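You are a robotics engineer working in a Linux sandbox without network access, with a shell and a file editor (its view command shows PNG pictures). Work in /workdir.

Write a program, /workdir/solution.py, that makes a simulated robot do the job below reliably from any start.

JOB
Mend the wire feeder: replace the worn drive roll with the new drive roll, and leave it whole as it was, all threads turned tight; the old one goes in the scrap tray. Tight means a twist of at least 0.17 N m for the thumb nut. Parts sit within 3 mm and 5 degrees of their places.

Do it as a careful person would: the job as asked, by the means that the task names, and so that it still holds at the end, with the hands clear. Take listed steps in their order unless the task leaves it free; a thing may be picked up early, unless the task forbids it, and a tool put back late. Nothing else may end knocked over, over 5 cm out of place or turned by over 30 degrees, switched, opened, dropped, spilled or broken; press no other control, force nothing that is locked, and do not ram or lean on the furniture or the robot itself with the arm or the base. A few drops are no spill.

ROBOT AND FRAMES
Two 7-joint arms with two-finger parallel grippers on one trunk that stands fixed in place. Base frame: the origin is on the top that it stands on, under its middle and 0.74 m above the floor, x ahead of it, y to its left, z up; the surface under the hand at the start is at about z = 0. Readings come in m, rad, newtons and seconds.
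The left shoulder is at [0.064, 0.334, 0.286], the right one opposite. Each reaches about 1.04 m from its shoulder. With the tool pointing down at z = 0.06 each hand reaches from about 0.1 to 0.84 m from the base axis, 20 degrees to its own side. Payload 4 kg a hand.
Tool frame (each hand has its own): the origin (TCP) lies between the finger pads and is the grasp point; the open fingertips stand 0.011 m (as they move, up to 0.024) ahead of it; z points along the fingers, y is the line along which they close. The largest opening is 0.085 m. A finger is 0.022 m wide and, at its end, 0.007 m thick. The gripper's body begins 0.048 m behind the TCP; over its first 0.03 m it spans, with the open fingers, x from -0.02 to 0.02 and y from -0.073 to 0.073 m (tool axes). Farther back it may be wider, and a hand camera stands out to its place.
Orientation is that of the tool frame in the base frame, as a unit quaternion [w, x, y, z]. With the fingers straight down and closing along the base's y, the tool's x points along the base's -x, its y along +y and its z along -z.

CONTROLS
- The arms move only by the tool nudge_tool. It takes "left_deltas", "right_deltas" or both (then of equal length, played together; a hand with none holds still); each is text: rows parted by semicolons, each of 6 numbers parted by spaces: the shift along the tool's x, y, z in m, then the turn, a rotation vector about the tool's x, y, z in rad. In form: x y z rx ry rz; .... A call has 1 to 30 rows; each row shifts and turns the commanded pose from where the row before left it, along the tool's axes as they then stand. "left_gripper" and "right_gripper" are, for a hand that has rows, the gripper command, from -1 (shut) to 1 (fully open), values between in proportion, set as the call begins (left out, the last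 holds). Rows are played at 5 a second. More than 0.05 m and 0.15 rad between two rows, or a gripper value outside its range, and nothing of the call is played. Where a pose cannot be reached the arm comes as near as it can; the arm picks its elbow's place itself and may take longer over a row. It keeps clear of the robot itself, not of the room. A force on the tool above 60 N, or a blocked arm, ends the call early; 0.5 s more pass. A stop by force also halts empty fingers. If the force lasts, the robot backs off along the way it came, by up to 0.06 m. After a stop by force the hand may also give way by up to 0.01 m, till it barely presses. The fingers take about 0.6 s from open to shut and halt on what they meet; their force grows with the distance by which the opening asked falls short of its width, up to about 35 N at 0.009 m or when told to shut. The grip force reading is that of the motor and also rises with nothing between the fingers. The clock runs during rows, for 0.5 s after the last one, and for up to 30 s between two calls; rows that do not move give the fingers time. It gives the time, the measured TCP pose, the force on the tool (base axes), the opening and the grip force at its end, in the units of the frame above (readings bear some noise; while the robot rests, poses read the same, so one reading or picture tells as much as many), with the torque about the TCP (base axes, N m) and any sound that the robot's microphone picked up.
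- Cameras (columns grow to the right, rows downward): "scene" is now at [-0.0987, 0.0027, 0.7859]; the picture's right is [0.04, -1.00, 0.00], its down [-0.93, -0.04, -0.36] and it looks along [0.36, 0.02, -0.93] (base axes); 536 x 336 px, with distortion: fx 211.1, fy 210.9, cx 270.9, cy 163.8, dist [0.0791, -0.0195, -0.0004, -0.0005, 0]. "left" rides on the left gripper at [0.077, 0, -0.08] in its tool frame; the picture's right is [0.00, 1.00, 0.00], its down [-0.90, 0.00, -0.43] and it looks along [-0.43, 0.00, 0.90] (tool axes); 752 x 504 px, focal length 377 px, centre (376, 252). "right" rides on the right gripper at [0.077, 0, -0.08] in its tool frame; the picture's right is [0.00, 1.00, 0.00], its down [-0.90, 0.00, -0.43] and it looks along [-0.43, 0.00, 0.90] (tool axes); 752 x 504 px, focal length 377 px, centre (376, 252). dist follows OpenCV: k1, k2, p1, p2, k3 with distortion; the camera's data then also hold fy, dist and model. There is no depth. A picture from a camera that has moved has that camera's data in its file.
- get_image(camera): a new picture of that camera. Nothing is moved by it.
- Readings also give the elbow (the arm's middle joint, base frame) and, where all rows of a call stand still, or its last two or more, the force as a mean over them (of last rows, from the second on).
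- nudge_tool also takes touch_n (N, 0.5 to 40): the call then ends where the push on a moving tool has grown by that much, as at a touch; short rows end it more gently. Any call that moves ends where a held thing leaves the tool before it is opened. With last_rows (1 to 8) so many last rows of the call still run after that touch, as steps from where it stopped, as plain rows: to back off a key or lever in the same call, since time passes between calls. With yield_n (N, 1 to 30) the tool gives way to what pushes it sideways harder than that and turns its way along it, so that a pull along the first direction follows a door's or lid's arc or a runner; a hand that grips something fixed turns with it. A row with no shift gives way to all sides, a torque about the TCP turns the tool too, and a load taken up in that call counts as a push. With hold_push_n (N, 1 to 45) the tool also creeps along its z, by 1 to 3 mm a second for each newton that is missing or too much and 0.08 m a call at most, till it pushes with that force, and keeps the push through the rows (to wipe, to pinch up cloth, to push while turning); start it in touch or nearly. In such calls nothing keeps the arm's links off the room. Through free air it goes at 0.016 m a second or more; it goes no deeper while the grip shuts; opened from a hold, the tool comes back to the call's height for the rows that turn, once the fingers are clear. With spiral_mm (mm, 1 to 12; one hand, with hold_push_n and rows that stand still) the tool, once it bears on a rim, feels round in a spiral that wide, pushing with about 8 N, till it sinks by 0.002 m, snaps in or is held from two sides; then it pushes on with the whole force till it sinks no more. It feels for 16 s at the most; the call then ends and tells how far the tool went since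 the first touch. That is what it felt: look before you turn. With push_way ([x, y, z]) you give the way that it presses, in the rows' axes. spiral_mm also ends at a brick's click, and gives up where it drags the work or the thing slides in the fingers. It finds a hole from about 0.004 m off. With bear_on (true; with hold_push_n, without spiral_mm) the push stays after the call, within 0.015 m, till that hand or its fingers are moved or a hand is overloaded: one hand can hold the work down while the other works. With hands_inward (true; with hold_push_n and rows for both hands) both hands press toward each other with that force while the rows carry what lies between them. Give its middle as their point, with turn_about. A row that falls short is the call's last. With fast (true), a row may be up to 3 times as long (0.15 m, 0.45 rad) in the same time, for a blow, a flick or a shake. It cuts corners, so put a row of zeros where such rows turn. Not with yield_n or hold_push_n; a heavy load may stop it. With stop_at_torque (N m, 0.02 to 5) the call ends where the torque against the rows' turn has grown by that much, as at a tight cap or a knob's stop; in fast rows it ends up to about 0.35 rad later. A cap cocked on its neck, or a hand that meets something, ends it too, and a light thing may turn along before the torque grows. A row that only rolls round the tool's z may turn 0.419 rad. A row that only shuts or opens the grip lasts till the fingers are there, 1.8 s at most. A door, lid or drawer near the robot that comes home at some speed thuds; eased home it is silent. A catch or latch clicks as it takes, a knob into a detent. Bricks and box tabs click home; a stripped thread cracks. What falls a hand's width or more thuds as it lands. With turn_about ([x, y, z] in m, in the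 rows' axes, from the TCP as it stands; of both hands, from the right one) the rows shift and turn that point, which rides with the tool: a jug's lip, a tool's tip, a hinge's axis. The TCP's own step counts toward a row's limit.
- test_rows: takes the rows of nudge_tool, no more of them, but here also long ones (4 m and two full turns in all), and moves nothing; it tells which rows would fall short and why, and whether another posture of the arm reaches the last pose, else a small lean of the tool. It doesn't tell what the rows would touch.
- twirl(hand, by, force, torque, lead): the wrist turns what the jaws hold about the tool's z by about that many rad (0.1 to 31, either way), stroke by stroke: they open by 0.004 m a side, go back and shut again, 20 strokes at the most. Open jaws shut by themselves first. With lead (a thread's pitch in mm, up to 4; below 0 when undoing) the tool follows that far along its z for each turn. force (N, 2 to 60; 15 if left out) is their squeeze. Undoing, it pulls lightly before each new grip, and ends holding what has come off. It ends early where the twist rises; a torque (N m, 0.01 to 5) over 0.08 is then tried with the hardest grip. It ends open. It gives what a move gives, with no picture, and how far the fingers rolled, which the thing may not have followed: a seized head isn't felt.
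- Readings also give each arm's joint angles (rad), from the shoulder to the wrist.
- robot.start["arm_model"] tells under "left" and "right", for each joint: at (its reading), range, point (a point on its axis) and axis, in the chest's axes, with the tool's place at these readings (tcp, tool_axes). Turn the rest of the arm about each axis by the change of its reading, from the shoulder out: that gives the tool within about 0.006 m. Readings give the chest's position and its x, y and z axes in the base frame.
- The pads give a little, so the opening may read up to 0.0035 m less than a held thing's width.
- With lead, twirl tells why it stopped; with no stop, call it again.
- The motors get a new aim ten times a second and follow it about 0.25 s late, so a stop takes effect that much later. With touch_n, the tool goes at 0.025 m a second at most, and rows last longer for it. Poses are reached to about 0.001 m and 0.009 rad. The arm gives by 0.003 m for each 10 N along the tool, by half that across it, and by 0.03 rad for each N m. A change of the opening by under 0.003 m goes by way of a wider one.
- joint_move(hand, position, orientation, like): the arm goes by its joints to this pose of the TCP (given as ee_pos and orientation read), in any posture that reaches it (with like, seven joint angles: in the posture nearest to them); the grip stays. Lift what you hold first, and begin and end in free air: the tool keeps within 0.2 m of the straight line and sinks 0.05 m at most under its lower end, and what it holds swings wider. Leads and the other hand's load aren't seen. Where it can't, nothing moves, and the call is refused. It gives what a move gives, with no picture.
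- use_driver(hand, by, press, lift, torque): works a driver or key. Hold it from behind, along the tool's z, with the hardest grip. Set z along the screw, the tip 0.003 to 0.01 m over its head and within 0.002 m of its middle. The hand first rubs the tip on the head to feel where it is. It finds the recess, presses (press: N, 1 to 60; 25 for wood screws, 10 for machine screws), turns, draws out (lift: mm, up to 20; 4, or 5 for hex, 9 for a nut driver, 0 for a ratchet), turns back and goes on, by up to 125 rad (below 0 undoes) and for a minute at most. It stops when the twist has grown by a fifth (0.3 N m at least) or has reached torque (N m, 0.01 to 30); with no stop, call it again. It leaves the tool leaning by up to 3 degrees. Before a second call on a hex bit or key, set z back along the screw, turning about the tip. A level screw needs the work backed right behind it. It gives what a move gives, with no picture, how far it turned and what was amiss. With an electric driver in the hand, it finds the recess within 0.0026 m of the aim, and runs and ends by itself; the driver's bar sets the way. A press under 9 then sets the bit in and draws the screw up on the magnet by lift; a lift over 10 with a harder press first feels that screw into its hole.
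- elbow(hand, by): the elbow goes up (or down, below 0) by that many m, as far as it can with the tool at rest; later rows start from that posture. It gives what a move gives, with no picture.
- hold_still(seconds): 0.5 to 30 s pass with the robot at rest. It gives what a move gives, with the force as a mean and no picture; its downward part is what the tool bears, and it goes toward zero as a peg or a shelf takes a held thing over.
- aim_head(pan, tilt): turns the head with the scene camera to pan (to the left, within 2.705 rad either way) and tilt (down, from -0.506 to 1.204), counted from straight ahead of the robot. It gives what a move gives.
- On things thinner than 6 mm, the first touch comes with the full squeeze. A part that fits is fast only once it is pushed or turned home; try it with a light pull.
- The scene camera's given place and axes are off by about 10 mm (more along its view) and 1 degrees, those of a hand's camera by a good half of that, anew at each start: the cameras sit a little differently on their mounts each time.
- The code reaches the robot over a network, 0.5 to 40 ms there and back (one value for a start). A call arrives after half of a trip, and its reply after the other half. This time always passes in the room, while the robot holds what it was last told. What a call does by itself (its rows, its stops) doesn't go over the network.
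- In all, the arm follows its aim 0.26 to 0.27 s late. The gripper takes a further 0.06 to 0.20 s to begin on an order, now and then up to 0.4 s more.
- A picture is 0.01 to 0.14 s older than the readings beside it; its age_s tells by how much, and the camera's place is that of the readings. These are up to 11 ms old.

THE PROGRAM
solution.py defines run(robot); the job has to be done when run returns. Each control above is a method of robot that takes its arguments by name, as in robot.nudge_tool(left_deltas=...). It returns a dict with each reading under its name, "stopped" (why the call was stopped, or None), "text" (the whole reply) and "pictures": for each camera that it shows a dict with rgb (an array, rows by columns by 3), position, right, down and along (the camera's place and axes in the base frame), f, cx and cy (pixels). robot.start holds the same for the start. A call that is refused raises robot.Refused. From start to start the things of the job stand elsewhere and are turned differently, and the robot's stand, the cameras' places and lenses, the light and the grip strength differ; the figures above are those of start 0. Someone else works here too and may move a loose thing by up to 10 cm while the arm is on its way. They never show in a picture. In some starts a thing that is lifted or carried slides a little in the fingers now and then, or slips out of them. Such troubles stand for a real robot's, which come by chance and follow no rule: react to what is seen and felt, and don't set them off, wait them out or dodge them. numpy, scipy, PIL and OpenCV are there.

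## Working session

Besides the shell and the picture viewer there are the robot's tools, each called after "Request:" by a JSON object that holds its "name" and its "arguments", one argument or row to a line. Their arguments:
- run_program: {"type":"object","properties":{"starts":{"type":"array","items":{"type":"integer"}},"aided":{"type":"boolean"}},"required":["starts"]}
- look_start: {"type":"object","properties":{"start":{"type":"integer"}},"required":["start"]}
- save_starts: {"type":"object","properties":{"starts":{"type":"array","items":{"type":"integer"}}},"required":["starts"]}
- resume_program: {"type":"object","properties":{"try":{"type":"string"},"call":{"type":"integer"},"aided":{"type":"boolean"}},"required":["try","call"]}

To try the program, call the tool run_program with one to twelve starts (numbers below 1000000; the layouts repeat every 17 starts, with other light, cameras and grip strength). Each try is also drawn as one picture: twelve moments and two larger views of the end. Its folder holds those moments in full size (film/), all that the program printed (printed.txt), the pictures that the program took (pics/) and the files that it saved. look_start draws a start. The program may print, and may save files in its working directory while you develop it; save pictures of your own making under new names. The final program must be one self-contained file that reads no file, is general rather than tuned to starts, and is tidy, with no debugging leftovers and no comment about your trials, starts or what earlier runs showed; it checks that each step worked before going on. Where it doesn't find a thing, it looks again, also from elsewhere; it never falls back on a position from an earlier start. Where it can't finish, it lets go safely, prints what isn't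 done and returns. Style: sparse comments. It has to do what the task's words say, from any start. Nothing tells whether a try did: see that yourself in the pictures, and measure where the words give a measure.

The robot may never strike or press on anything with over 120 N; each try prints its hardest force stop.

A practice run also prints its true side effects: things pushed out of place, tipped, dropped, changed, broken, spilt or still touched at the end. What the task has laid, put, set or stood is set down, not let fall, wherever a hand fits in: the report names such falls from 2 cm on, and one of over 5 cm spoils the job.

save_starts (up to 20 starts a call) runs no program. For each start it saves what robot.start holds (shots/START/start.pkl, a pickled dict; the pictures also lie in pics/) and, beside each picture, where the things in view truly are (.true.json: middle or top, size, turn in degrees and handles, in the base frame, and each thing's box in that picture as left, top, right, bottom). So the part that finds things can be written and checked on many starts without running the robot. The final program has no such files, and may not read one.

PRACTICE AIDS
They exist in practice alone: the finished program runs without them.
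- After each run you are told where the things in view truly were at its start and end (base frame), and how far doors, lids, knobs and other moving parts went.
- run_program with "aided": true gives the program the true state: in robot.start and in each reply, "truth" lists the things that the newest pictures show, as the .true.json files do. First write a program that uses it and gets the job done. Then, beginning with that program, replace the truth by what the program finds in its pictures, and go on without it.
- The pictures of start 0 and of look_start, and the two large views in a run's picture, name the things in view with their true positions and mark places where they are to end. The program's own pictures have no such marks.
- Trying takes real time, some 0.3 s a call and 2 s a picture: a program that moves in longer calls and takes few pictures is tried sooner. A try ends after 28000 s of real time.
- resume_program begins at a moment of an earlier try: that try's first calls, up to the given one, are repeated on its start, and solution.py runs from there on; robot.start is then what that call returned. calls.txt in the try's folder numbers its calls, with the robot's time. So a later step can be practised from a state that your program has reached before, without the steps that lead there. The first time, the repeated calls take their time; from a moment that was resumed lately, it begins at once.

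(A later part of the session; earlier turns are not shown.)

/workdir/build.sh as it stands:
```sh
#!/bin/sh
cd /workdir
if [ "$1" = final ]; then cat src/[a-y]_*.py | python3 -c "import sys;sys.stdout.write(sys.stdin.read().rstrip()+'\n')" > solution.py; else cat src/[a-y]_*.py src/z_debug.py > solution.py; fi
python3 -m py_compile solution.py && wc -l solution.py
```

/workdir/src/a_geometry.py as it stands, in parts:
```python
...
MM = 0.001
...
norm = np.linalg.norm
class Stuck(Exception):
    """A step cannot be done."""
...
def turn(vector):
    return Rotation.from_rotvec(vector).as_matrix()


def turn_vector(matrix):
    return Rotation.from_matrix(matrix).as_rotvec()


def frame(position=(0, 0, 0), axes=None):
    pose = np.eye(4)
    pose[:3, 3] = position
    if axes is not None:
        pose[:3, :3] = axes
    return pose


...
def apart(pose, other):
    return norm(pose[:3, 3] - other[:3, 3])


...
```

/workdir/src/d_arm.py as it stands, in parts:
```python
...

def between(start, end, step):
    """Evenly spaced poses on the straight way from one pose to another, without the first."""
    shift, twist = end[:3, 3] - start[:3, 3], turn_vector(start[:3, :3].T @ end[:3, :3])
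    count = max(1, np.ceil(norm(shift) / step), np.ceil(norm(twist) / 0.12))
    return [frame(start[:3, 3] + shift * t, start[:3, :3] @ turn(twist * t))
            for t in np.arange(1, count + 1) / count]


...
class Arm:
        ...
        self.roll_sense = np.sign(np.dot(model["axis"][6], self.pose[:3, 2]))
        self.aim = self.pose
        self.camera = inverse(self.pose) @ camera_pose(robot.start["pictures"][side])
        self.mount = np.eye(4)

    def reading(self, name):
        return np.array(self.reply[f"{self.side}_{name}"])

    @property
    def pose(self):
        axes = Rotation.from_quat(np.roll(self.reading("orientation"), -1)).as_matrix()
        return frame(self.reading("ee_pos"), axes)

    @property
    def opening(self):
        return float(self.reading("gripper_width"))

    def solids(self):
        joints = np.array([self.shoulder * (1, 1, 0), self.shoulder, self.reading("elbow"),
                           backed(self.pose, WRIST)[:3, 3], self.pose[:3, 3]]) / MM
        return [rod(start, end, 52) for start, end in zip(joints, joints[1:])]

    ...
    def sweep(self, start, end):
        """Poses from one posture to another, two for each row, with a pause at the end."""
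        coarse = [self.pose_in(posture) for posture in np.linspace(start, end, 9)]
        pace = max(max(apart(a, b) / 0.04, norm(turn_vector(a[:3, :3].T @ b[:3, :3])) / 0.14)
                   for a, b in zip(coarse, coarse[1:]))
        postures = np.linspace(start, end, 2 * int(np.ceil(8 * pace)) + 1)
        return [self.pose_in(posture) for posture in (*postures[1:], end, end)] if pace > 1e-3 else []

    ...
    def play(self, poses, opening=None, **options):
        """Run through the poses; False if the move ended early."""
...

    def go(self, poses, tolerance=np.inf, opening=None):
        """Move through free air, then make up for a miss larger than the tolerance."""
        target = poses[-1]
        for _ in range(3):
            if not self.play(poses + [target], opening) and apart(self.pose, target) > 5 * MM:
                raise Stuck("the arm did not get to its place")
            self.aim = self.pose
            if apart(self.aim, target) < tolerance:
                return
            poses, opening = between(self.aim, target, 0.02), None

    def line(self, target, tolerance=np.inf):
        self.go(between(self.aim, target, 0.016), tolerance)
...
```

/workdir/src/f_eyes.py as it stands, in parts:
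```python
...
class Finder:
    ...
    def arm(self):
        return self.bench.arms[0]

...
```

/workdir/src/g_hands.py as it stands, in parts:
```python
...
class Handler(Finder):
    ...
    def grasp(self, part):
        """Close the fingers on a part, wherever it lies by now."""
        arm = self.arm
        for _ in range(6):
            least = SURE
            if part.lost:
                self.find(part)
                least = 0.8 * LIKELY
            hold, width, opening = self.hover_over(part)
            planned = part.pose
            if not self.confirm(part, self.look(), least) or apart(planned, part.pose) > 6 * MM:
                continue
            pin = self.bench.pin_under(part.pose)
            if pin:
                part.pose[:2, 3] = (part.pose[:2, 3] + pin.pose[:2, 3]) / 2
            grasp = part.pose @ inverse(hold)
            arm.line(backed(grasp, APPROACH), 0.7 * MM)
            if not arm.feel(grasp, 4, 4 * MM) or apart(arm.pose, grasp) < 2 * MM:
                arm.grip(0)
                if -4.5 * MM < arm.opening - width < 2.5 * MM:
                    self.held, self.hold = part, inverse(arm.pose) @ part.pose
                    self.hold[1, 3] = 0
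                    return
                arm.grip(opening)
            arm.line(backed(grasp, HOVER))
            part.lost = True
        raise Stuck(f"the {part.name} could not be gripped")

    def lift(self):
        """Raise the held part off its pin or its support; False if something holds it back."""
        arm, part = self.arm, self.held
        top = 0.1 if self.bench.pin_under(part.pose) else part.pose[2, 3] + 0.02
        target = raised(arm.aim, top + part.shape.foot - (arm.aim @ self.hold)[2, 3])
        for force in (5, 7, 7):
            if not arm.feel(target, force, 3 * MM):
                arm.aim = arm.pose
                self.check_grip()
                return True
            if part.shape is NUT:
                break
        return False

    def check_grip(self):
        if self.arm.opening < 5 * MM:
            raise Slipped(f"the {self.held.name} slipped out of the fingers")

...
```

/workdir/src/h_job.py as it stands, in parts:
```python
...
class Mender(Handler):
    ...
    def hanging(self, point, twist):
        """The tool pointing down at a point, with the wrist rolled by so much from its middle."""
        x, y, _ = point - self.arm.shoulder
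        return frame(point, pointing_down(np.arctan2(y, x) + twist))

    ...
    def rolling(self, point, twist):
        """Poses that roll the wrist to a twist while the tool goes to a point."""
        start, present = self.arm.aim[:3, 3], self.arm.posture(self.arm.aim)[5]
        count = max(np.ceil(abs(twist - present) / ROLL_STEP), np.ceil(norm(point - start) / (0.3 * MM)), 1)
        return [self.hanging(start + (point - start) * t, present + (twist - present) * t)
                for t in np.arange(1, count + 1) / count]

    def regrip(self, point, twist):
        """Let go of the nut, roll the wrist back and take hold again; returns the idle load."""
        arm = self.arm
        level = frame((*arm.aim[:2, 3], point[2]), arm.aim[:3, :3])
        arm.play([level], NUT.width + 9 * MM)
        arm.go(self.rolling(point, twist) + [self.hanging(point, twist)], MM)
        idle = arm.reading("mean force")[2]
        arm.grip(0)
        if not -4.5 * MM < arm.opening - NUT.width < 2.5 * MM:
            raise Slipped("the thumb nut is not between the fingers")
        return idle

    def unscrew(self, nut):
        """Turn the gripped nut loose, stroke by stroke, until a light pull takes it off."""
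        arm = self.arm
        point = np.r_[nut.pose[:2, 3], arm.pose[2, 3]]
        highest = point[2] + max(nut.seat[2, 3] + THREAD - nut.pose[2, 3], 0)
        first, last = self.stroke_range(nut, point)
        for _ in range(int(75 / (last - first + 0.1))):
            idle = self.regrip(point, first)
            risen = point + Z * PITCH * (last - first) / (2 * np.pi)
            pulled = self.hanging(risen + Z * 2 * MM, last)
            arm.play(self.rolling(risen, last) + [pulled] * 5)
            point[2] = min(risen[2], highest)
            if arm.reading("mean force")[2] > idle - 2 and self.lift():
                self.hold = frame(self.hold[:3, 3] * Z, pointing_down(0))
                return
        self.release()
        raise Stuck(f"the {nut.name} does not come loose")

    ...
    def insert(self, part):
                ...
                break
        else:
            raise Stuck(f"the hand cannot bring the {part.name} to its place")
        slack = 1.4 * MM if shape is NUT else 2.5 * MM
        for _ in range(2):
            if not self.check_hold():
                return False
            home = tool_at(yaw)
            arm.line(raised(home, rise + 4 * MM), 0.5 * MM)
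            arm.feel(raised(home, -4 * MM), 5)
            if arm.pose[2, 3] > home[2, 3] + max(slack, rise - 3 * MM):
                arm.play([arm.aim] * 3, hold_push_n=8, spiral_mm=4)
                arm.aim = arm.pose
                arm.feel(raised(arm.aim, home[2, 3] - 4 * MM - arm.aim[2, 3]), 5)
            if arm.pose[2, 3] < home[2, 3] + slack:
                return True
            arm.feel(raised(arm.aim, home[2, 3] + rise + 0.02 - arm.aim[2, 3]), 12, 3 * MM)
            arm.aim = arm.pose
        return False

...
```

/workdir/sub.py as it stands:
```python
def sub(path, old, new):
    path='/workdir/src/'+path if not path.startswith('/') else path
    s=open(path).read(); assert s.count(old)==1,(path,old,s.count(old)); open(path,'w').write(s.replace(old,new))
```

Request:
{"name": "run_program", "arguments": {
  "starts": [17],
  "aided": true
}}

```text
start 17: the program ran to its end; ended at 101 s after 68 calls; force stops 0; side effects: none; picture: runs/011_start17/film.png
truly, at the start (base frame, m): new drive roll middle [0.325, 0.197, 0.006], turned 49.0 degrees; bearing bridge middle [0.22, -0.15, 0.072], turned -90.0 degrees; thumb nut middle [0.22, -0.095, 0.085], turned -90.0 degrees; thumb nut middle [0.22, -0.205, 0.085], turned -90.0 degrees; worn drive roll middle [0.22, -0.15, 0.048], turned -90.0 degrees; scrap top [0.22, -0.41, 0.004], turned -87.0 degrees; leaflet middle [0.498, -0.108, 0.133], turned -101.0 degrees; scrap tray middle [0.22, -0.41, 0.015], turned -87.0 degrees
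truly, at the end (base frame, m): new drive roll middle [0.325, 0.197, 0.006], turned 49.0 degrees; bearing bridge middle [0.22, -0.15, 0.072], turned -90.0 degrees; thumb nut middle [0.22, -0.095, 0.085], turned -90.0 degrees; thumb nut middle [0.22, -0.205, 0.085], turned -90.0 degrees; worn drive roll middle [0.22, -0.15, 0.048], turned -90.0 degrees; scrap top [0.22, -0.41, 0.004], turned -87.0 degrees; leaflet middle [0.498, -0.108, 0.133], turned -101.0 degrees; scrap tray middle [0.22, -0.41, 0.015], turned -87.0 degrees
1.15] aim [0. 0. 0.] 72.5 [ 1.37  0.45  0.38  1.81 -0.2   0.92  0.09]
hold [0.6 0.1 0.9] [ 1.75 -0.96  1.15] aim [0. 0. 0.] 74.0 [ 1.37  0.45  0.38  1.81 -0.2   0.92  0.09]
grip [0.6 0.1 0.8] [ 1.75 -0.96  1.15] aim [0. 0. 0.] 75.5 [ 1.37  0.45  0.38  1.81 -0.2   0.92  0.09]
grip [0.6 0.1 0.8] [ 1.75 -0.96  1.15] aim [0. 0. 0.] 76.8 [ 1.37  0.45  0.38  1.81 -0.2   0.92  0.09]
grip [0.6 0.1 0.8] [ 1.75 -0.96  1.15] aim [0. 0. 0.] 78.2 [ 1.37  0.45  0.38  1.81 -0.2   0.92  0.09]
grip [0.6 0.1 0.8] [ 1.75 -0.96  1.15] aim [0. 0. 0.] 79.5 [ 1.37  0.45  0.38  1.81 -0.2   0.92  0.09]
grip [0.6 0.2 0.8] [ 1.75 -0.96  1.15] aim [0. 0. 0.] 80.6 [ 1.37  0.45  0.38  1.81 -0.2   0.92  0.09]
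grip [0.6 0.2 0.7] [ 1.75 -0.96  1.15] aim [0. 0. 0.] 81.9 [ 1.37  0.45  0.38  1.81 -0.2   0.92  0.09]
roll [0.  0.5 1.2] [   -0.19    -5.29 -1983.44] aim [0. 0. 0.] 84.3 [ 1.03  0.44 -0.11  1.81  0.06  0.89  1.82]
back [ 0.4 -1.4  0.9] [-1.92 -3.51  5.62] aim [0. 0. 0.] 86.6 [ 1.39  0.45  0.4   1.81 -0.21  0.91  0.1 ]
roll [-0.3  1.1  0.6] [    2.08    -1.14 -1985.44] aim [0. 0. 0.] 88.9 [ 1.02  0.44 -0.11  1.81  0.06  0.89  1.82]
back [-0.5 -0.4 -0.1] [0.16 4.47 5.62] aim [0. 0. 0.] 91.2 [ 1.38  0.46  0.39  1.81 -0.22  0.92  0.1 ]
roll [-0.5  0.   0.6] [    4.16    -2.27 -1981.45] aim [0. 0. 0.] 93.6 [ 1.02  0.45 -0.12  1.8   0.07  0.9   1.81]
back [-0.4 -0.4  0.9] [ 4.47 -0.16  2.9 ] aim [0. 0. 0.] 95.9 [ 1.39  0.46  0.39  1.81 -0.21  0.92  0.1 ]
roll [ 0.4 -1.4  1. ] [    1.14     2.08 -1981.45] aim [0. 0. 0.] 98.3 [ 1.03  0.45 -0.11  1.79  0.06  0.9   1.82]
back [-0.2  0.4  0.8] [-1.59  5.43  1.15] aim [0. 0. 0.] 100.7 [ 1.36  0.45  0.37  1.81 -0.21  0.92  0.1 ]
clock: 100.7
left_ee_pos: [0.2498, -0.0496, 0.1608]
left_orientation: [0.002, 0.878, -0.479, -0.002]
left_wrist_force: [0.5, -0.7, -0.6]
left_moment: [0.02, -0.01, -0.02]
left_gripper_width: 0.0501
left_grip_force: 0.1
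left_joint angles: [1.363, 0.45, 0.368, 1.815, -0.206, 0.915, 0.096]
left_elbow: [0.1072, 0.1487, 0.6628]
right_ee_pos: [0.4244, -0.4619, 0.3002]
right_orientation: [0.0, 0.0, 1.0, 0.0]
right_wrist_force: [0.0, -0.4, 0.3]
right_moment: [0.0, 0.01, -0.03]
right_gripper_width: 0.0852
right_grip_force: 0.0
right_joint angles: [0.464, 0.298, 1.077, 1.676, -0.271, 1.33, -2.48]
right_elbow: [0.1785, -0.2799, 0.6841]
left joints allow a turn about the tool's z of: [4.189, -3.665]
chest position: [0.0001, 0.0, 0.286]
chest axes: [[1.0, 0.0, 0.0], [0.0, 1.0, 0.0], [0.0, 0.0, 1.0]]
head pan, tilt: [-0.457, 1.183]
```

```bash
cd /workdir && cat $(ls -d runs/* | tail -1)/printed.txt | tr -s ' ' | cut -c1-150
```

```text
arrive [1.2 0.8 0.8] [ 4.47 -0.16 1.15] aim [0. 0. 0.] 5.0 [ 1.38 0.46 0.39 1.81 -0.21 0.92 0.1 ]
zero [1.4 0.8 1.1] [ 1.75 -0.96 1.15] aim [0. 0. 0.] 5.7 [ 1.38 0.45 0.39 1.81 -0.21 0.92 0.1 ]
zero [1.4 0.7 1.1] [ 1.75 -0.96 1.15] aim [0. 0. 0.] 6.4 [ 1.38 0.45 0.39 1.81 -0.21 0.92 0.1 ]
zero [1.4 0.7 1.1] [ 1.75 -0.96 1.15] aim [0. 0. 0.] 7.2 [ 1.38 0.45 0.39 1.81 -0.21 0.92 0.1 ]
up [-0.3 0.3 31. ] [ 1.75 -0.96 1.15] aim [ 0. 0. 30.] 8.1 [ 1.39 0.41 0.4 1.77 -0.18 1. 0.07]
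down [1.1 0.9 0.2] [ 1.75 -0.96 1.15] aim [0. 0. 0.] 9.0 [ 1.37 0.45 0.38 1.81 -0.2 0.92 0.09]
up [ 2. -0.1 29.5] [ 1.75 -0.96 1.15] aim [ 0. 0. 30.] 9.9 [ 1.38 0.41 0.38 1.77 -0.18 1. 0.07]
down [ 0.2 -0.9 -0.5] [ 3.67 2.55 -0.61] aim [0. 0. 0.] 10.9 [ 1.38 0.46 0.39 1.81 -0.21 0.92 0.1 ]
up [ 0. -1.6 32.9] [ 1.75 -0.96 -0.61] aim [ 0. 0. 30.] 11.8 [ 1.4 0.41 0.4 1.76 -0.18 1.01 0.07]
down [ 2.1 -1.2 0.1] [ 4.47 -0.16 1.15] aim [0. 0. 0.] 12.7 [ 1.37 0.46 0.38 1.81 -0.2 0.92 0.1 ]
up [ 0.9 -0.3 30.2] [ 0.8 -2.71 1.15] aim [ 0. 0. 30.] 13.7 [ 1.38 0.41 0.38 1.77 -0.18 1. 0.07]
down [ 1.1 -0.1 -0.9] [ 1.75 -0.96 1.15] aim [0. 0. 0.] 14.6 [ 1.36 0.46 0.36 1.81 -0.2 0.91 0.09]
up [-0.5 -0.5 30.1] [ 0.8 -2.71 1.15] aim [ 0. 0. 30.] 15.5 [ 1.4 0.41 0.4 1.77 -0.19 1. 0.08]
down [1. 0.4 0. ] [ 4.47 -0.16 1.15] aim [0. 0. 0.] 16.4 [ 1.38 0.46 0.38 1.81 -0.21 0.92 0.1 ]
up [ 1.5 0.2 31.1] [ 1.75 -0.96 1.15] aim [ 0. 0. 30.] 17.4 [ 1.38 0.41 0.39 1.77 -0.18 1. 0.07]
down [-1.1 -0.4 1.6] [ 4.47 -0.16 1.15] aim [0. 0. 0.] 18.3 [ 1.37 0.45 0.37 1.81 -0.2 0.92 0.08]
up s [-1.9 0. 30.7] [ 1.75 -0.96 1.15] aim [ 0. 0. 30.] 19.8 [ 1.38 0.41 0.38 1.77 -0.17 1. 0.06]
down s [-1.8 -0.5 1. ] [ 1.75 -0.96 1.15] aim [0. 0. 0.] 21.4 [ 1.39 0.45 0.39 1.81 -0.21 0.92 0.1 ]
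up s [-0.3 0.7 31.5] [ 1.75 -0.96 1.15] aim [ 0. 0. 30.] 22.9 [ 1.4 0.41 0.4 1.77 -0.18 1. 0.07]
down s [-0.2 0.4 0.1] [ 1.75 -0.96 1.15] aim [0. 0. 0.] 24.4 [ 1.38 0.45 0.38 1.81 -0.2 0.92 0.09]
up s [-0.7 0.8 31.5] [ 1.75 -0.96 1.15] aim [ 0. 0. 30.] 25.9 [ 1.38 0.41 0.39 1.77 -0.17 1. 0.07]
down s [ 0.3 -0.5 1.2] [ 1.75 -0.96 1.15] aim [0. 0. 0.] 27.5 [ 1.39 0.45 0.39 1.81 -0.21 0.92 0.1 ]
small [ 1.1 -1.1 1.4] [ 1.75 -0.96 1.15] aim [0.5 0. 0. ] 28.4 [ 1.38 0.46 0.39 1.81 -0.21 0.92 0.1 ]
small [ 1.1 -1.1 1.3] [ 1.75 -0.96 1.15] aim [1. 0. 0.] 29.3 [ 1.38 0.46 0.39 1.81 -0.21 0.92 0.1 ]
small [ 2.6 -0.6 1.5] [ 1.75 -0.96 1.15] aim [1.5 0. 0. ] 30.3 [ 1.38 0.46 0.39 1.81 -0.21 0.92 0.1 ]
small [ 2.5 -0.6 1.4] [ 1.75 -0.96 1.15] aim [2. 0. 0.] 31.2 [ 1.38 0.46 0.39 1.81 -0.21 0.92 0.1 ]
small [ 1.5 -0.1 1.4] [ 1.75 -0.96 1.15] aim [1.5 0. 0. ] 32.1 [ 1.38 0.45 0.39 1.81 -0.21 0.92 0.1 ]
small [ 1.6 -0.1 1.4] [ 1.75 -0.96 1.15] aim [1. 0. 0.] 33.0 [ 1.38 0.45 0.39 1.81 -0.21 0.92 0.1 ]
small [ 0. -0.6 0.2] [ 1.75 -0.96 1.15] aim [0.5 0. 0. ] 34.0 [ 1.38 0.46 0.39 1.81 -0.21 0.92 0.1 ]
small [ 0.2 -0.6 1.4] [ 1.75 -0.96 1.15] aim [0. 0. 0.] 34.9 [ 1.38 0.45 0.39 1.81 -0.21 0.92 0.1 ]
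small [ 0.2 -0.5 1.3] [ 1.75 -0.96 1.15] aim [0. 0.5 0. ] 35.8 [ 1.38 0.45 0.39 1.81 -0.21 0.92 0.1 ]
small [-0.4 0.7 1.2] [ 1.75 -0.96 1.15] aim [0. 1. 0.] 36.8 [ 1.39 0.45 0.39 1.81 -0.21 0.92 0.1 ]
small [-0.4 0.7 1.1] [ 1.75 -0.96 1.15] aim [0. 1.5 0. ] 37.7 [ 1.39 0.45 0.39 1.81 -0.21 0.92 0.1 ]
small [0.3 1.7 1.1] [ 1.75 -0.96 1.15] aim [0. 2. 0.] 38.6 [ 1.38 0.45 0.39 1.82 -0.21 0.92 0.1 ]
small [0.9 1.2 1. ] [ 1.75 -0.96 1.15] aim [0. 1.5 0. ] 39.5 [ 1.38 0.45 0.39 1.81 -0.21 0.92 0.1 ]
small [0.4 0.3 0.9] [ 1.75 -0.96 1.15] aim [0. 1. 0.] 40.5 [ 1.38 0.45 0.39 1.81 -0.21 0.92 0.1 ]
small [0.5 0.4 0.9] [ 1.75 -0.96 1.15] aim [0. 0.5 0. ] 41.4 [ 1.38 0.45 0.39 1.81 -0.21 0.92 0.1 ]
small [0.4 0.4 0.9] [ 1.75 -0.96 1.15] aim [0. 0. 0.] 42.3 [ 1.38 0.45 0.39 1.81 -0.21 0.92 0.1 ]
small [0.4 0.4 0.9] [ 1.75 -0.96 1.15] aim [0. 0. 0.5] 43.3 [ 1.38 0.45 0.39 1.81 -0.21 0.92 0.1 ]
small [0.5 0.3 2.2] [ 1.75 -0.96 1.15] aim [0. 0. 1.] 44.2 [ 1.38 0.45 0.39 1.81 -0.21 0.92 0.1 ]
small [-0.1 -0.7 2.4] [ 1.75 -0.96 1.15] aim [0. 0. 1.5] 45.1 [ 1.38 0.45 0.39 1.81 -0.21 0.92 0.1 ]
small [-0.5 -0.3 3.4] [ 1.75 -0.96 1.15] aim [0. 0. 2.] 46.0 [ 1.39 0.45 0.39 1.81 -0.21 0.93 0.1 ]
small [-0.5 -0.4 3.4] [ 1.75 -0.96 1.15] aim [0. 0. 1.5] 47.0 [ 1.39 0.45 0.39 1.81 -0.21 0.93 0.1 ]
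small [-0.3 -0.2 2.2] [ 1.75 -0.96 1.15] aim [0. 0. 1.] 47.9 [ 1.38 0.45 0.39 1.81 -0.21 0.92 0.1 ]
small [-0.4 -0.3 1.2] [ 1.75 -0.96 1.15] aim [0. 0. 0.5] 48.8 [ 1.38 0.45 0.39 1.81 -0.21 0.92 0.1 ]
small [-0.2 -0.3 0.2] [ 1.75 -0.96 1.15] aim [0. 0. 0.] 49.8 [ 1.38 0.46 0.39 1.81 -0.21 0.92 0.1 ]
up t [-0.8 -1.1 30.9] [ 1.75 -0.96 1.15] aim [ 0. 0. 30.] 53.3 [ 1.39 0.41 0.39 1.77 -0.18 1. 0.07]
down t [0.3 0.1 0.2] [ 1.75 -0.96 1.15] aim [0. 0. 0.] 56.8 [ 1.37 0.45 0.38 1.81 -0.2 0.92 0.09]
up t [ 0.4 -0.4 30.1] [ 1.75 -0.96 1.15] aim [ 0. 0. 30.] 60.4 [ 1.38 0.41 0.38 1.77 -0.17 1. 0.07]
down t [ 0.3 -0.4 1. ] [ 1.75 -0.96 1.15] aim [0. 0. 0.] 63.9 [ 1.38 0.45 0.39 1.81 -0.21 0.92 0.1 ]
up t [ 1.1 -0.8 30.1] [ 1.75 -0.96 1.15] aim [ 0. 0. 30.] 67.4 [ 1.39 0.41 0.4 1.77 -0.18 1. 0.08]
down t [0.6 0.2 0.7] [ 1.75 -0.96 1.15] aim [0. 0. 0.] 70.9 [ 1.37 0.45 0.38 1.81 -0.2 0.92 0.09]
hold [0.6 0.1 0.9] [ 1.75 -0.96 1.15] aim [0. 0. 0.] 72.5 [ 1.37 0.45 0.38 1.81 -0.2 0.92 0.09]
hold [0.6 0.1 0.9] [ 1.75 -0.96 1.15] aim [0. 0. 0.] 74.0 [ 1.37 0.45 0.38 1.81 -0.2 0.92 0.09]
grip [0.6 0.1 0.8] [ 1.75 -0.96 1.15] aim [0. 0. 0.] 75.5 [ 1.37 0.45 0.38 1.81 -0.2 0.92 0.09]
grip [0.6 0.1 0.8] [ 1.75 -0.96 1.15] aim [0. 0. 0.] 76.8 [ 1.37 0.45 0.38 1.81 -0.2 0.92 0.09]
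grip [0.6 0.1 0.8] [ 1.75 -0.96 1.15] aim [0. 0. 0.] 78.2 [ 1.37 0.45 0.38 1.81 -0.2 0.92 0.09]
grip [0.6 0.1 0.8] [ 1.75 -0.96 1.15] aim [0. 0. 0.] 79.5 [ 1.37 0.45 0.38 1.81 -0.2 0.92 0.09]
grip [0.6 0.2 0.8] [ 1.75 -0.96 1.15] aim [0. 0. 0.] 80.6 [ 1.37 0.45 0.38 1.81 -0.2 0.92 0.09]
grip [0.6 0.2 0.7] [ 1.75 -0.96 1.15] aim [0. 0. 0.] 81.9 [ 1.37 0.45 0.38 1.81 -0.2 0.92 0.09]
roll [0. 0.5 1.2] [ -0.19 -5.29 -1983.44] aim [0. 0. 0.] 84.3 [ 1.03 0.44 -0.11 1.81 0.06 0.89 1.82]
back [ 0.4 -1.4 0.9] [-1.92 -3.51 5.62] aim [0. 0. 0.] 86.6 [ 1.39 0.45 0.4 1.81 -0.21 0.91 0.1 ]
roll [-0.3 1.1 0.6] [ 2.08 -1.14 -1985.44] aim [0. 0. 0.] 88.9 [ 1.02 0.44 -0.11 1.81 0.06 0.89 1.82]
back [-0.5 -0.4 -0.1] [0.16 4.47 5.62] aim [0. 0. 0.] 91.2 [ 1.38 0.46 0.39 1.81 -0.22 0.92 0.1 ]
roll [-0.5 0. 0.6] [ 4.16 -2.27 -1981.45] aim [0. 0. 0.] 93.6 [ 1.02 0.45 -0.12 1.8 0.07 0.9 1.81]
back [-0.4 -0.4 0.9] [ 4.47 -0.16 2.9 ] aim [0. 0. 0.] 95.9 [ 1.39 0.46 0.39 1.81 -0.21 0.92 0.1 ]
roll [ 0.4 -1.4 1. ] [ 1.14 2.08 -1981.45] aim [0. 0. 0.] 98.3 [ 1.03 0.45 -0.11 1.79 0.06 0.9 1.82]
back [-0.2 0.4 0.8] [-1.59 5.43 1.15] aim [0. 0. 0.] 100.7 [ 1.36 0.45 0.37 1.81 -0.21 0.92 0.1 ]
clock: 100.7
left_ee_pos: [0.2498, -0.0496, 0.1608]
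left_orientation: [0.002, 0.878, -0.479, -0.002]
left_wrist_force: [0.5, -0.7, -0.6]
left_moment: [0.02, -0.01, -0.02]
left_gripper_width: 0.0501
left_grip_force: 0.1
left_joint angles: [1.363, 0.45, 0.368, 1.815, -0.206, 0.915, 0.096]
left_elbow: [0.1072, 0.1487, 0.6628]
right_ee_pos: [0.4244, -0.4619, 0.3002]
right_orientation: [0.0, 0.0, 1.0, 0.0]
right_wrist_force: [0.0, -0.4, 0.3]
right_moment: [0.0, 0.01, -0.03]
right_gripper_width: 0.0852
right_grip_force: 0.0
right_joint angles: [0.464, 0.298, 1.077, 1.676, -0.271, 1.33, -2.48]
right_elbow: [0.1785, -0.2799, 0.6841]
left joints allow a turn about the tool's z of: [4.189, -3.665]
chest position: [0.0001, 0.0, 0.286]
chest axes: [[1.0, 0.0, 0.0], [0.0, 1.0, 0.0], [0.0, 0.0, 1.0]]
head pan, tilt: [-0.457, 1.183]
```

```bash
cd /workdir && python3 - <<'EOF'
from sub import sub
sub('d_arm.py','''    def go(self, poses, tolerance=np.inf, opening=None):
        """Move through free air, then make up for a miss larger than the tolerance."""
        target = poses[-1]
        for _ in range(3):
            if not self.play(poses + [target], opening) and apart(self.pose, target) > 5 * MM:
                raise Stuck("the arm did not get to its place")
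            self.aim = self.pose
            if apart(self.aim, target) < tolerance:
                return
            poses, opening = between(self.aim, target, 0.02), None
''','''    def go(self, poses, tolerance=np.inf, opening=None):
        """Move through free air, then make up for a miss larger than the tolerance."""
        target = poses[-1]
        for _ in range(3):
            if not self.play(poses + [target] * 2, opening) and apart(self.pose, target) > 5 * MM:
                raise Stuck("the arm did not get to its place")
            # About half of a small miss is joint friction, which the next move does not inherit.
            self.aim = partway(self.aim, self.pose, 0.5 if apart(self.pose, target) < 3 * MM else 0.8)
            if apart(self.pose, target) < tolerance:
                return
            poses, opening = between(self.aim, target, 0.02), None
''')
sub('d_arm.py','''def between(start, end, step):
    """Evenly spaced poses on the straight way from one pose to another, without the first."""
    shift, twist = end[:3, 3] - start[:3, 3], turn_vector(start[:3, :3].T @ end[:3, :3])
    count = max(1, np.ceil(norm(shift) / step), np.ceil(norm(twist) / 0.12))
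    return [frame(start[:3, 3] + shift * t, start[:3, :3] @ turn(twist * t))
            for t in np.arange(1, count + 1) / count]
''','''def turn_between(start, end):
    return turn_vector(start[:3, :3].T @ end[:3, :3])


def partway(start, end, share):
    position = (start + (end - start) * share)[:3, 3]
    return frame(position, start[:3, :3] @ turn(turn_between(start, end) * share))


def between(start, end, step):
    """Evenly spaced poses on the straight way from one pose to another, without the first."""
    count = np.ceil(max(1, apart(start, end) / step, norm(turn_between(start, end)) / 0.12))
    return [partway(start, end, share) for share in np.arange(1, count + 1) / count]
''')
sub('d_arm.py','norm(turn_vector(a[:3, :3].T @ b[:3, :3])) / 0.14','norm(turn_between(a, b)) / 0.14')
sub('d_arm.py','''    def solids(self):
        joints''','''    @property
    def upward_force(self):
        return self.reply.get(f"{self.side}_mean force", self.reading("wrist_force"))[2]

    def solids(self):
        joints''')
sub('g_hands.py','APPROACH), 0.7 * MM)','APPROACH), 1.6 * MM)')
sub('g_hands.py','''                arm.aim = arm.pose
                self.check_grip()''','''                self.check_grip()''')
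sub('h_job.py','''        arm.go(self.rolling(point, twist) + [self.hanging(point, twist)], MM)
        idle = arm.reading("mean force")[2]''','''        arm.go(self.rolling(point, twist), 1.6 * MM)
        idle = arm.upward_force''')
sub('h_job.py','arm.reading("mean force")[2] > idle','arm.upward_force > idle')
sub('h_job.py','rise + 4 * MM), 0.5 * MM)','rise + 4 * MM), 1.2 * MM)')
sub('h_job.py','''12, 3 * MM)
            arm.aim = arm.pose
''','''12, 3 * MM)
''')
EOF
./build.sh
```

```text
1732 solution.py
```

Request:
{"name": "run_program", "arguments": {
  "starts": [17]
}}

```text
start 17: the program ran to its end; ended at 5575 s after 3493 calls; force stops 0; side effects: none; picture: runs/012_start17/film.png
truly, at the start (base frame, m): new drive roll middle [0.325, 0.197, 0.006], turned 49.0 degrees; bearing bridge middle [0.22, -0.15, 0.072], turned -90.0 degrees; thumb nut middle [0.22, -0.095, 0.085], turned -90.0 degrees; thumb nut middle [0.22, -0.205, 0.085], turned -90.0 degrees; worn drive roll middle [0.22, -0.15, 0.048], turned -90.0 degrees; scrap top [0.22, -0.41, 0.004], turned -87.0 degrees; leaflet middle [0.498, -0.108, 0.133], turned -101.0 degrees; scrap tray middle [0.22, -0.41, 0.015], turned -87.0 degrees
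truly, at the end (base frame, m): new drive roll middle [0.22, -0.15, 0.048], turned 59.0 degrees; spacer collar middle [0.22, -0.15, 0.06], turned -97.0 degrees; bearing bridge middle [0.22, -0.151, 0.072], turned -91.0 degrees; thumb nut middle [0.22, -0.095, 0.085], turned -89.0 degrees; worn drive roll middle [0.223, -0.407, 0.01], turned -156.0 degrees; scrap top [0.22, -0.409, 0.004], turned -87.0 degrees; scrap tray middle [0.22, -0.409, 0.015], turned -87.0 degrees; leaflet middle [0.498, -0.108, 0.133], turned -101.0 degrees
07 5204 insert second thumb nut
3210 5206   fit_part brass25 [v3210] <218.5 -96.0 117.6 y21.9 t0.2> .. -> [<219.0 -97.1 117.4 y21.9 t3.5> 0.846] 
3210 5206   check_hold  -> True <-2.1 0.8 15.7 y-0.0 t176.6>
3213 5211 insert second thumb nut -> True 
3214 5211 screw_on second thumb nut
3259 5331   twist_felt  -> 0.075 
3263 5334   twist_felt  -> 0.13 
3267 5338   twist_felt  -> 0.22 
3271 5342   twist_felt  -> 0.217 
3275 5346   twist_felt  -> 0.22 
3279 5349   twist_felt  -> 0.185 
3283 5353   twist_felt  -> 0.268 
3287 5357   twist_felt  -> 0.17 
3291 5361   twist_felt  -> 0.212 
3295 5364   twist_felt  -> 0.0475 
3295 5364   tighten  -> False 
3306 5377   twist_felt  -> 0.193 
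3310 5381   twist_felt  -> 0.148 
3314 5385   twist_felt  -> 0.108 
3318 5389   twist_felt  -> 0.0075 
3322 5392   twist_felt  -> 0.148 
3326 5396   twist_felt  -> 0.297 
3330 5400   twist_felt  -> 0.21 
3334 5404   twist_felt  -> 0.175 
3338 5408   twist_felt  -> 0.163 
3342 5411   twist_felt  -> 0.108 
3346 5415   twist_felt  -> -0.0325 
3346 5415   tighten  -> False 
3357 5428   twist_felt  -> 0.243 
3361 5432   twist_felt  -> 0.197 
3365 5436   twist_felt  -> 0.208 
3369 5439   twist_felt  -> 0.167 
3373 5443   twist_felt  -> 0.138 
3377 5447   twist_felt  -> 0.102 
3381 5451   twist_felt  -> 0.0375 
3381 5451   tighten  -> False 
3392 5464   twist_felt  -> 0.185 
3396 5468   twist_felt  -> 0.21 
3400 5471   twist_felt  -> 0.122 
3404 5475   twist_felt  -> 0.085 
3408 5479   twist_felt  -> 0.08 
3412 5482   twist_felt  -> 0.015 
3412 5482   tighten  -> False 
3423 5496   twist_felt  -> 0.23 
3427 5501   twist_felt  -> 0.177 
3431 5505   twist_felt  -> 0.158 
3435 5508   twist_felt  -> 0.175 
3439 5512   twist_felt  -> 0.09 
3443 5516   twist_felt  -> 0.0775 
3447 5520   twist_felt  -> 0.02 
3447 5520   tighten  -> False 
3459 5534   twist_felt  -> 0.25 
3463 5537   twist_felt  -> 0.205 
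3467 5541   twist_felt  -> 0.215 
3471 5545   twist_felt  -> 0.163 
3475 5549   twist_felt  -> 0.13 
3479 5552   twist_felt  -> 0.0975 
3483 5557   twist_felt  -> 0.02 
3483 5557   tighten  -> False 
3486 5562 screw_on second thumb nut -> False 
3489 5564 fit_part brass25 [v3489] <219.2 -95.7 87.6 y-89.9 t0.0> .. .. -> [<219.2 -95.7 87.6 y-89.9 t0.0> 0.892] 
3489 5564 is_seated second thumb nut v3489 -> True 
Stopped: the second thumb nut did not get to its place. Not done: fit the second thumb nut; fit the first thumb nut.
3493 5574 look_at (219 -151 50) 0.3 -> v3493 
real 4310 cpu 68 sim 5574
```

```bash
cd /workdir; R=runs/012_start17; awk '$1=="==" || $1<520' $R/printed.txt | grep -v twist_felt | sed -n 14,120p | cut -c1-150 | tr -s ' '
```

```text
26 34 clues new roll v26 -> [(326 196 13)] 
26 34 fit_part blue40 [v26] <323.1 196.2 6.0 y0.0 t0.0> .. .. -> [<324.3 196.6 6.0 y0.0 t0.0> 0.903] 
26 34 fit_part blue40 [v26] <323.1 196.2 6.0 y30.0 t0.0> .. .. -> [<324.3 196.6 6.0 y30.0 t0.0> 0.903] 
26 34 examine new roll (325 196 12) -> True 
== 26 set_aside first thumb nut cpu 6
26 34 take first thumb nut
28 40 hover_over first thumb nut -> [<0.0 0.0 15.3 y-50.0 t180.0> 0.0247 0.0387] 
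29 40 fit_part brass25 [v29] <219.4 -205.7 87.6 y0.0 t0.0> .. .. -> [<219.3 -205.7 87.6 y0.0 t0.0> 0.899] 
33 46 unscrew first thumb nut
81 175 fit_part brass25 [v81] <219.7 -205.2 111.0 y46.7 t0.4> .. -> [<219.0 -205.8 113.1 y46.7 t3.7> 0.808] 
81 175 check_hold -> True <-0.9 -0.1 14.4 y-0.0 t176.5>
81 175 take first thumb nut -> True 
81 175 park 
84 180 park !! Slipped('a part slipped out of the fingers')
84 180 find first thumb nut
87 184 look_at (309 24 10) 0.26 [] first thumb nut -> v87 
87 184 clues first thumb nut v87 -> [(312 63 11)] 
87 184 examine first thumb nut (312 63 11)
90 186 look_at (312 63 11) 0.184 [] first thumb nut -> v90 
90 186 clues first thumb nut v90 -> [(312 63 11)] 
90 186 fit_part brass25 [v90] <311.7 63.0 11.1 y0.0 t0.0> .. .. -> [<310.5 63.9 11.1 y0.0 t0.0> 0.678] 
90 186 fit_part brass25 [v90] <311.7 63.0 11.1 y30.0 t0.0> .. .. -> [<310.5 63.9 11.1 y30.0 t0.0> 0.678] 
93 191 look_at (312 63 11) 0.184 [v90] first thumb nut -> v93 
93 191 clues first thumb nut v93 -> [(311 63 11)] 
93 191 fit_part brass25 [v90 v93] <311.4 63.3 10.7 y0.0 t0.0> .. -> [<310.6 63.8 11.5 y-0.0 t3.9> 0.699] 
93 191 fit_part brass25 [v90 v93] <311.4 63.3 10.7 y30.0 t0.0> .. -> [<310.6 63.8 11.5 y29.9 t3.9> 0.699] 
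93 191 fit_part brass25 [v90 v93] <311.4 63.3 10.7 y-120.0 t40.1> .. -> [<310.8 63.8 11.8 y-126.0 t44.9> 0.909] 
93 191 fit_part brass25 [v90 v93] <311.4 63.3 10.7 y-150.0 t40.1> .. -> [<310.8 63.7 11.9 y-142.6 t44.9> 0.92] 
93 191 fit_part brass25 [v90 v93] <311.4 63.3 10.7 y-150.0 t90.0> .. -> [<310.6 63.5 11.6 y-161.3 t107.4> 0.652] 
93 191 fit_part brass25 [v90 v93] <311.4 63.3 10.7 y-120.0 t90.0> .. -> [<310.4 63.3 12.0 y-155.9 t108.0> 0.644] 
93 191 fit_part brass25 [v90 v93] <311.4 63.3 10.7 y0.0 t180.0> .. -> [<310.7 63.8 11.4 y3.4 t174.8> 0.607] 
93 191 fit_part brass25 [v90 v93] <311.4 63.3 10.7 y30.0 t180.0> .. -> [<310.7 63.8 11.4 y33.3 t174.8> 0.607] 
93 191 examine first thumb nut (312 63 11) -> True 
== 93 set_aside second thumb nut cpu 13
93 191 take second thumb nut
95 199 hover_over second thumb nut -> [<0.0 0.0 15.3 y-130.0 t180.0> 0.0247 0.0387] 
96 199 fit_part brass25 [v96] <219.2 -95.7 87.6 y0.0 t0.0> .. .. -> [<219.5 -95.6 87.6 y0.0 t0.0> 0.851] 
99 204 unscrew second thumb nut
146 331 fit_part brass25 [v146] <219.2 -96.0 110.4 y51.0 t0.3> .. -> [<218.3 -96.0 112.7 y51.0 t2.0> 0.757] 
146 331 check_hold -> True <-0.5 -0.7 13.2 y-0.0 t177.8>
146 331 take second thumb nut -> True 
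146 331 park 
152 340 fit_part brass25 [v152] <319.7 -10.9 11.1 y0.0 t0.0> .. .. -> [<318.1 -12.1 11.1 y0.0 t0.0> 0.958] 
== 152 set_aside bridge cpu 15
152 340 take bridge
154 345 hover_over bridge -> [<0.0 0.0 20.1 y0.0 t180.0> 0.026 0.04] 
155 345 fit_part red26 [v155] <219.3 -150.7 71.5 y-89.9 t0.0> .. .. -> [<219.5 -150.4 71.5 y-89.9 t0.0> 0.901] 
161 354 fit_part red26 [v161] <220.7 -150.7 104.6 y-89.9 t0.1> .. -> [<220.1 -150.5 104.2 y-89.9 t0.3> 0.923] 
161 354 check_hold -> True <-1.3 0.6 19.7 y-0.1 t179.8>
161 354 take bridge -> True 
161 354 park 
167 366 fit_part red26 [v167] <451.2 269.2 5.0 y-22.5 t0.0> .. .. -> [<450.7 270.0 5.0 y-22.5 t0.0> 0.949] 
== 167 set_aside collar cpu 17
167 366 take collar
169 375 hover_over collar -> [<0.0 0.0 19.2 y-90.0 t180.0> 0.022 0.036] 
170 375 fit_part brass22 [v170] <219.3 -150.7 60.0 y0.0 t0.0> .. .. -> [<219.4 -150.9 60.0 y0.0 t0.0> 0.814] 
175 383 fit_part brass22 [v175] <218.4 -152.4 105.8 y0.0 t0.0> .. -> [<217.1 -152.4 106.7 y-0.0 t3.0> 0.84] 
175 383 check_hold -> True <-0.9 1.3 18.1 y-89.8 t177.0>
175 383 take collar -> True 
175 383 park 
181 392 fit_part brass22 [v181] <87.3 -149.2 6.0 y0.0 t0.0> .. .. -> [<88.0 -150.0 6.0 y0.0 t0.0> 0.876] 
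== 181 scrap worn roll cpu 21
181 392 find_tray 
185 402 look_at (221 -399 0) 0.3 [] -> v185 
185 402 spot_tray v185 -> [<221.8 -406.7 0.0 y92.7 t0.0> 0.963] 
185 402 take worn roll
187 407 hover_over worn roll -> [<0.0 0.0 17.9 y0.0 t180.0> 0.04 0.054] 
188 407 fit_part rust40 [v188] <219.3 -150.7 48.0 y0.0 t0.0> .. .. -> [<219.1 -150.7 48.0 y0.0 t0.0> 0.791] 
193 416 fit_part rust40 [v193] <220.2 -151.0 105.6 y0.0 t0.1> .. -> [<220.2 -151.4 105.8 y0.0 t0.3> 0.832] 
193 416 check_hold -> True <1.2 0.4 16.0 y-0.2 t179.6>
193 416 take worn roll -> True 
196 421 tray_stayed -> True 
200 428 fit_part rust40 [v200] <222.3 -407.8 10.0 y0.0 t0.0> .. .. -> [<222.5 -407.8 10.0 y0.0 t0.0> 0.638] 
200 428 find worn roll
203 431 look_at (222 -408 10) 0.26 [] worn roll -> v203 
203 431 clues worn roll v203 -> [(219 -419 31) (224 -406 15) (223 -408 15) (198 -471 22)] 
203 431 examine worn roll (219 -419 31)
206 433 look_at (219 -419 31) 0.191 [] worn roll -> v206 
206 433 clues worn roll v206 -> .. 
206 433 fit_part rust40 [v206] <221.6 -407.1 6.0 y0.0 t0.0> .. .. -> [<221.9 -407.5 6.0 y0.0 t0.0> 0.872] 
206 433 fit_part rust40 [v206] <221.6 -407.1 6.0 y30.0 t0.0> .. .. -> [<221.9 -407.5 6.0 y30.0 t0.0> 0.872] 
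206 433 examine worn roll (219 -419 31) -> True 
== 206 fit new roll cpu 25
206 433 take new roll
208 440 hover_over new roll -> [<0.0 0.0 17.9 y-10.0 t180.0> 0.04 0.054] 
209 440 fit_part blue40 [v209] <324.3 196.6 6.0 y0.0 t0.0> .. .. -> [<324.4 196.7 6.0 y0.0 t0.0> 0.913] 
215 448 fit_part blue40 [v215] <324.0 197.2 31.7 y0.0 t0.0> .. -> [<323.9 196.6 31.4 y0.0 t0.0> 0.898] 
215 448 check_hold -> True <-2.0 0.6 17.9 y-9.9 t179.8>
215 448 take new roll -> True 
215 448 insert new roll
218 454 fit_part blue40 [v218] <219.8 -151.8 102.2 y9.6 t0.1> .. -> [<219.7 -151.9 102.3 y9.6 t0.4> 0.786] 
218 454 check_hold -> True <-2.1 0.7 17.8 y-9.9 t179.5>
221 461 insert new roll -> True 
224 464 fit_part blue40 [v224] <219.3 -150.7 48.0 y-89.9 t0.0> .. .. -> [<219.3 -150.5 47.8 y-89.9 t0.0> 0.913] 
224 464 is_seated new roll v224 -> True 
== 224 fit collar cpu 28
224 464 take collar
226 468 hover_over collar -> [<0.0 0.0 19.2 y-30.0 t180.0> 0.022 0.036] 
227 468 fit_part brass22 [v227] <88.0 -150.0 6.0 y0.0 t0.0> .. .. -> [<88.1 -149.8 6.0 y0.0 t0.0> 0.868] 
232 475 fit_part brass22 [v232] <87.0 -150.5 33.5 y0.0 t0.0> .. -> [<85.5 -150.8 32.3 y0.1 t4.4> 0.853] 
232 475 check_hold -> True <-1.0 1.0 22.1 y-30.3 t175.5>
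232 475 take collar -> True 
232 475 insert collar
235 478 fit_part brass22 [v235] <218.3 -153.5 101.3 y30.3 t4.4> .. -> [<218.3 -153.3 102.1 y30.3 t3.7> 0.885] 
235 478 check_hold -> True <-1.0 0.8 21.3 y-30.3 t176.2>
238 484 insert collar -> True 
241 487 fit_part brass22 [v241] <219.3 -150.7 60.0 y-89.9 t0.0> .. .. -> [<219.3 -150.6 59.4 y-89.9 t0.0> 0.853] 
```

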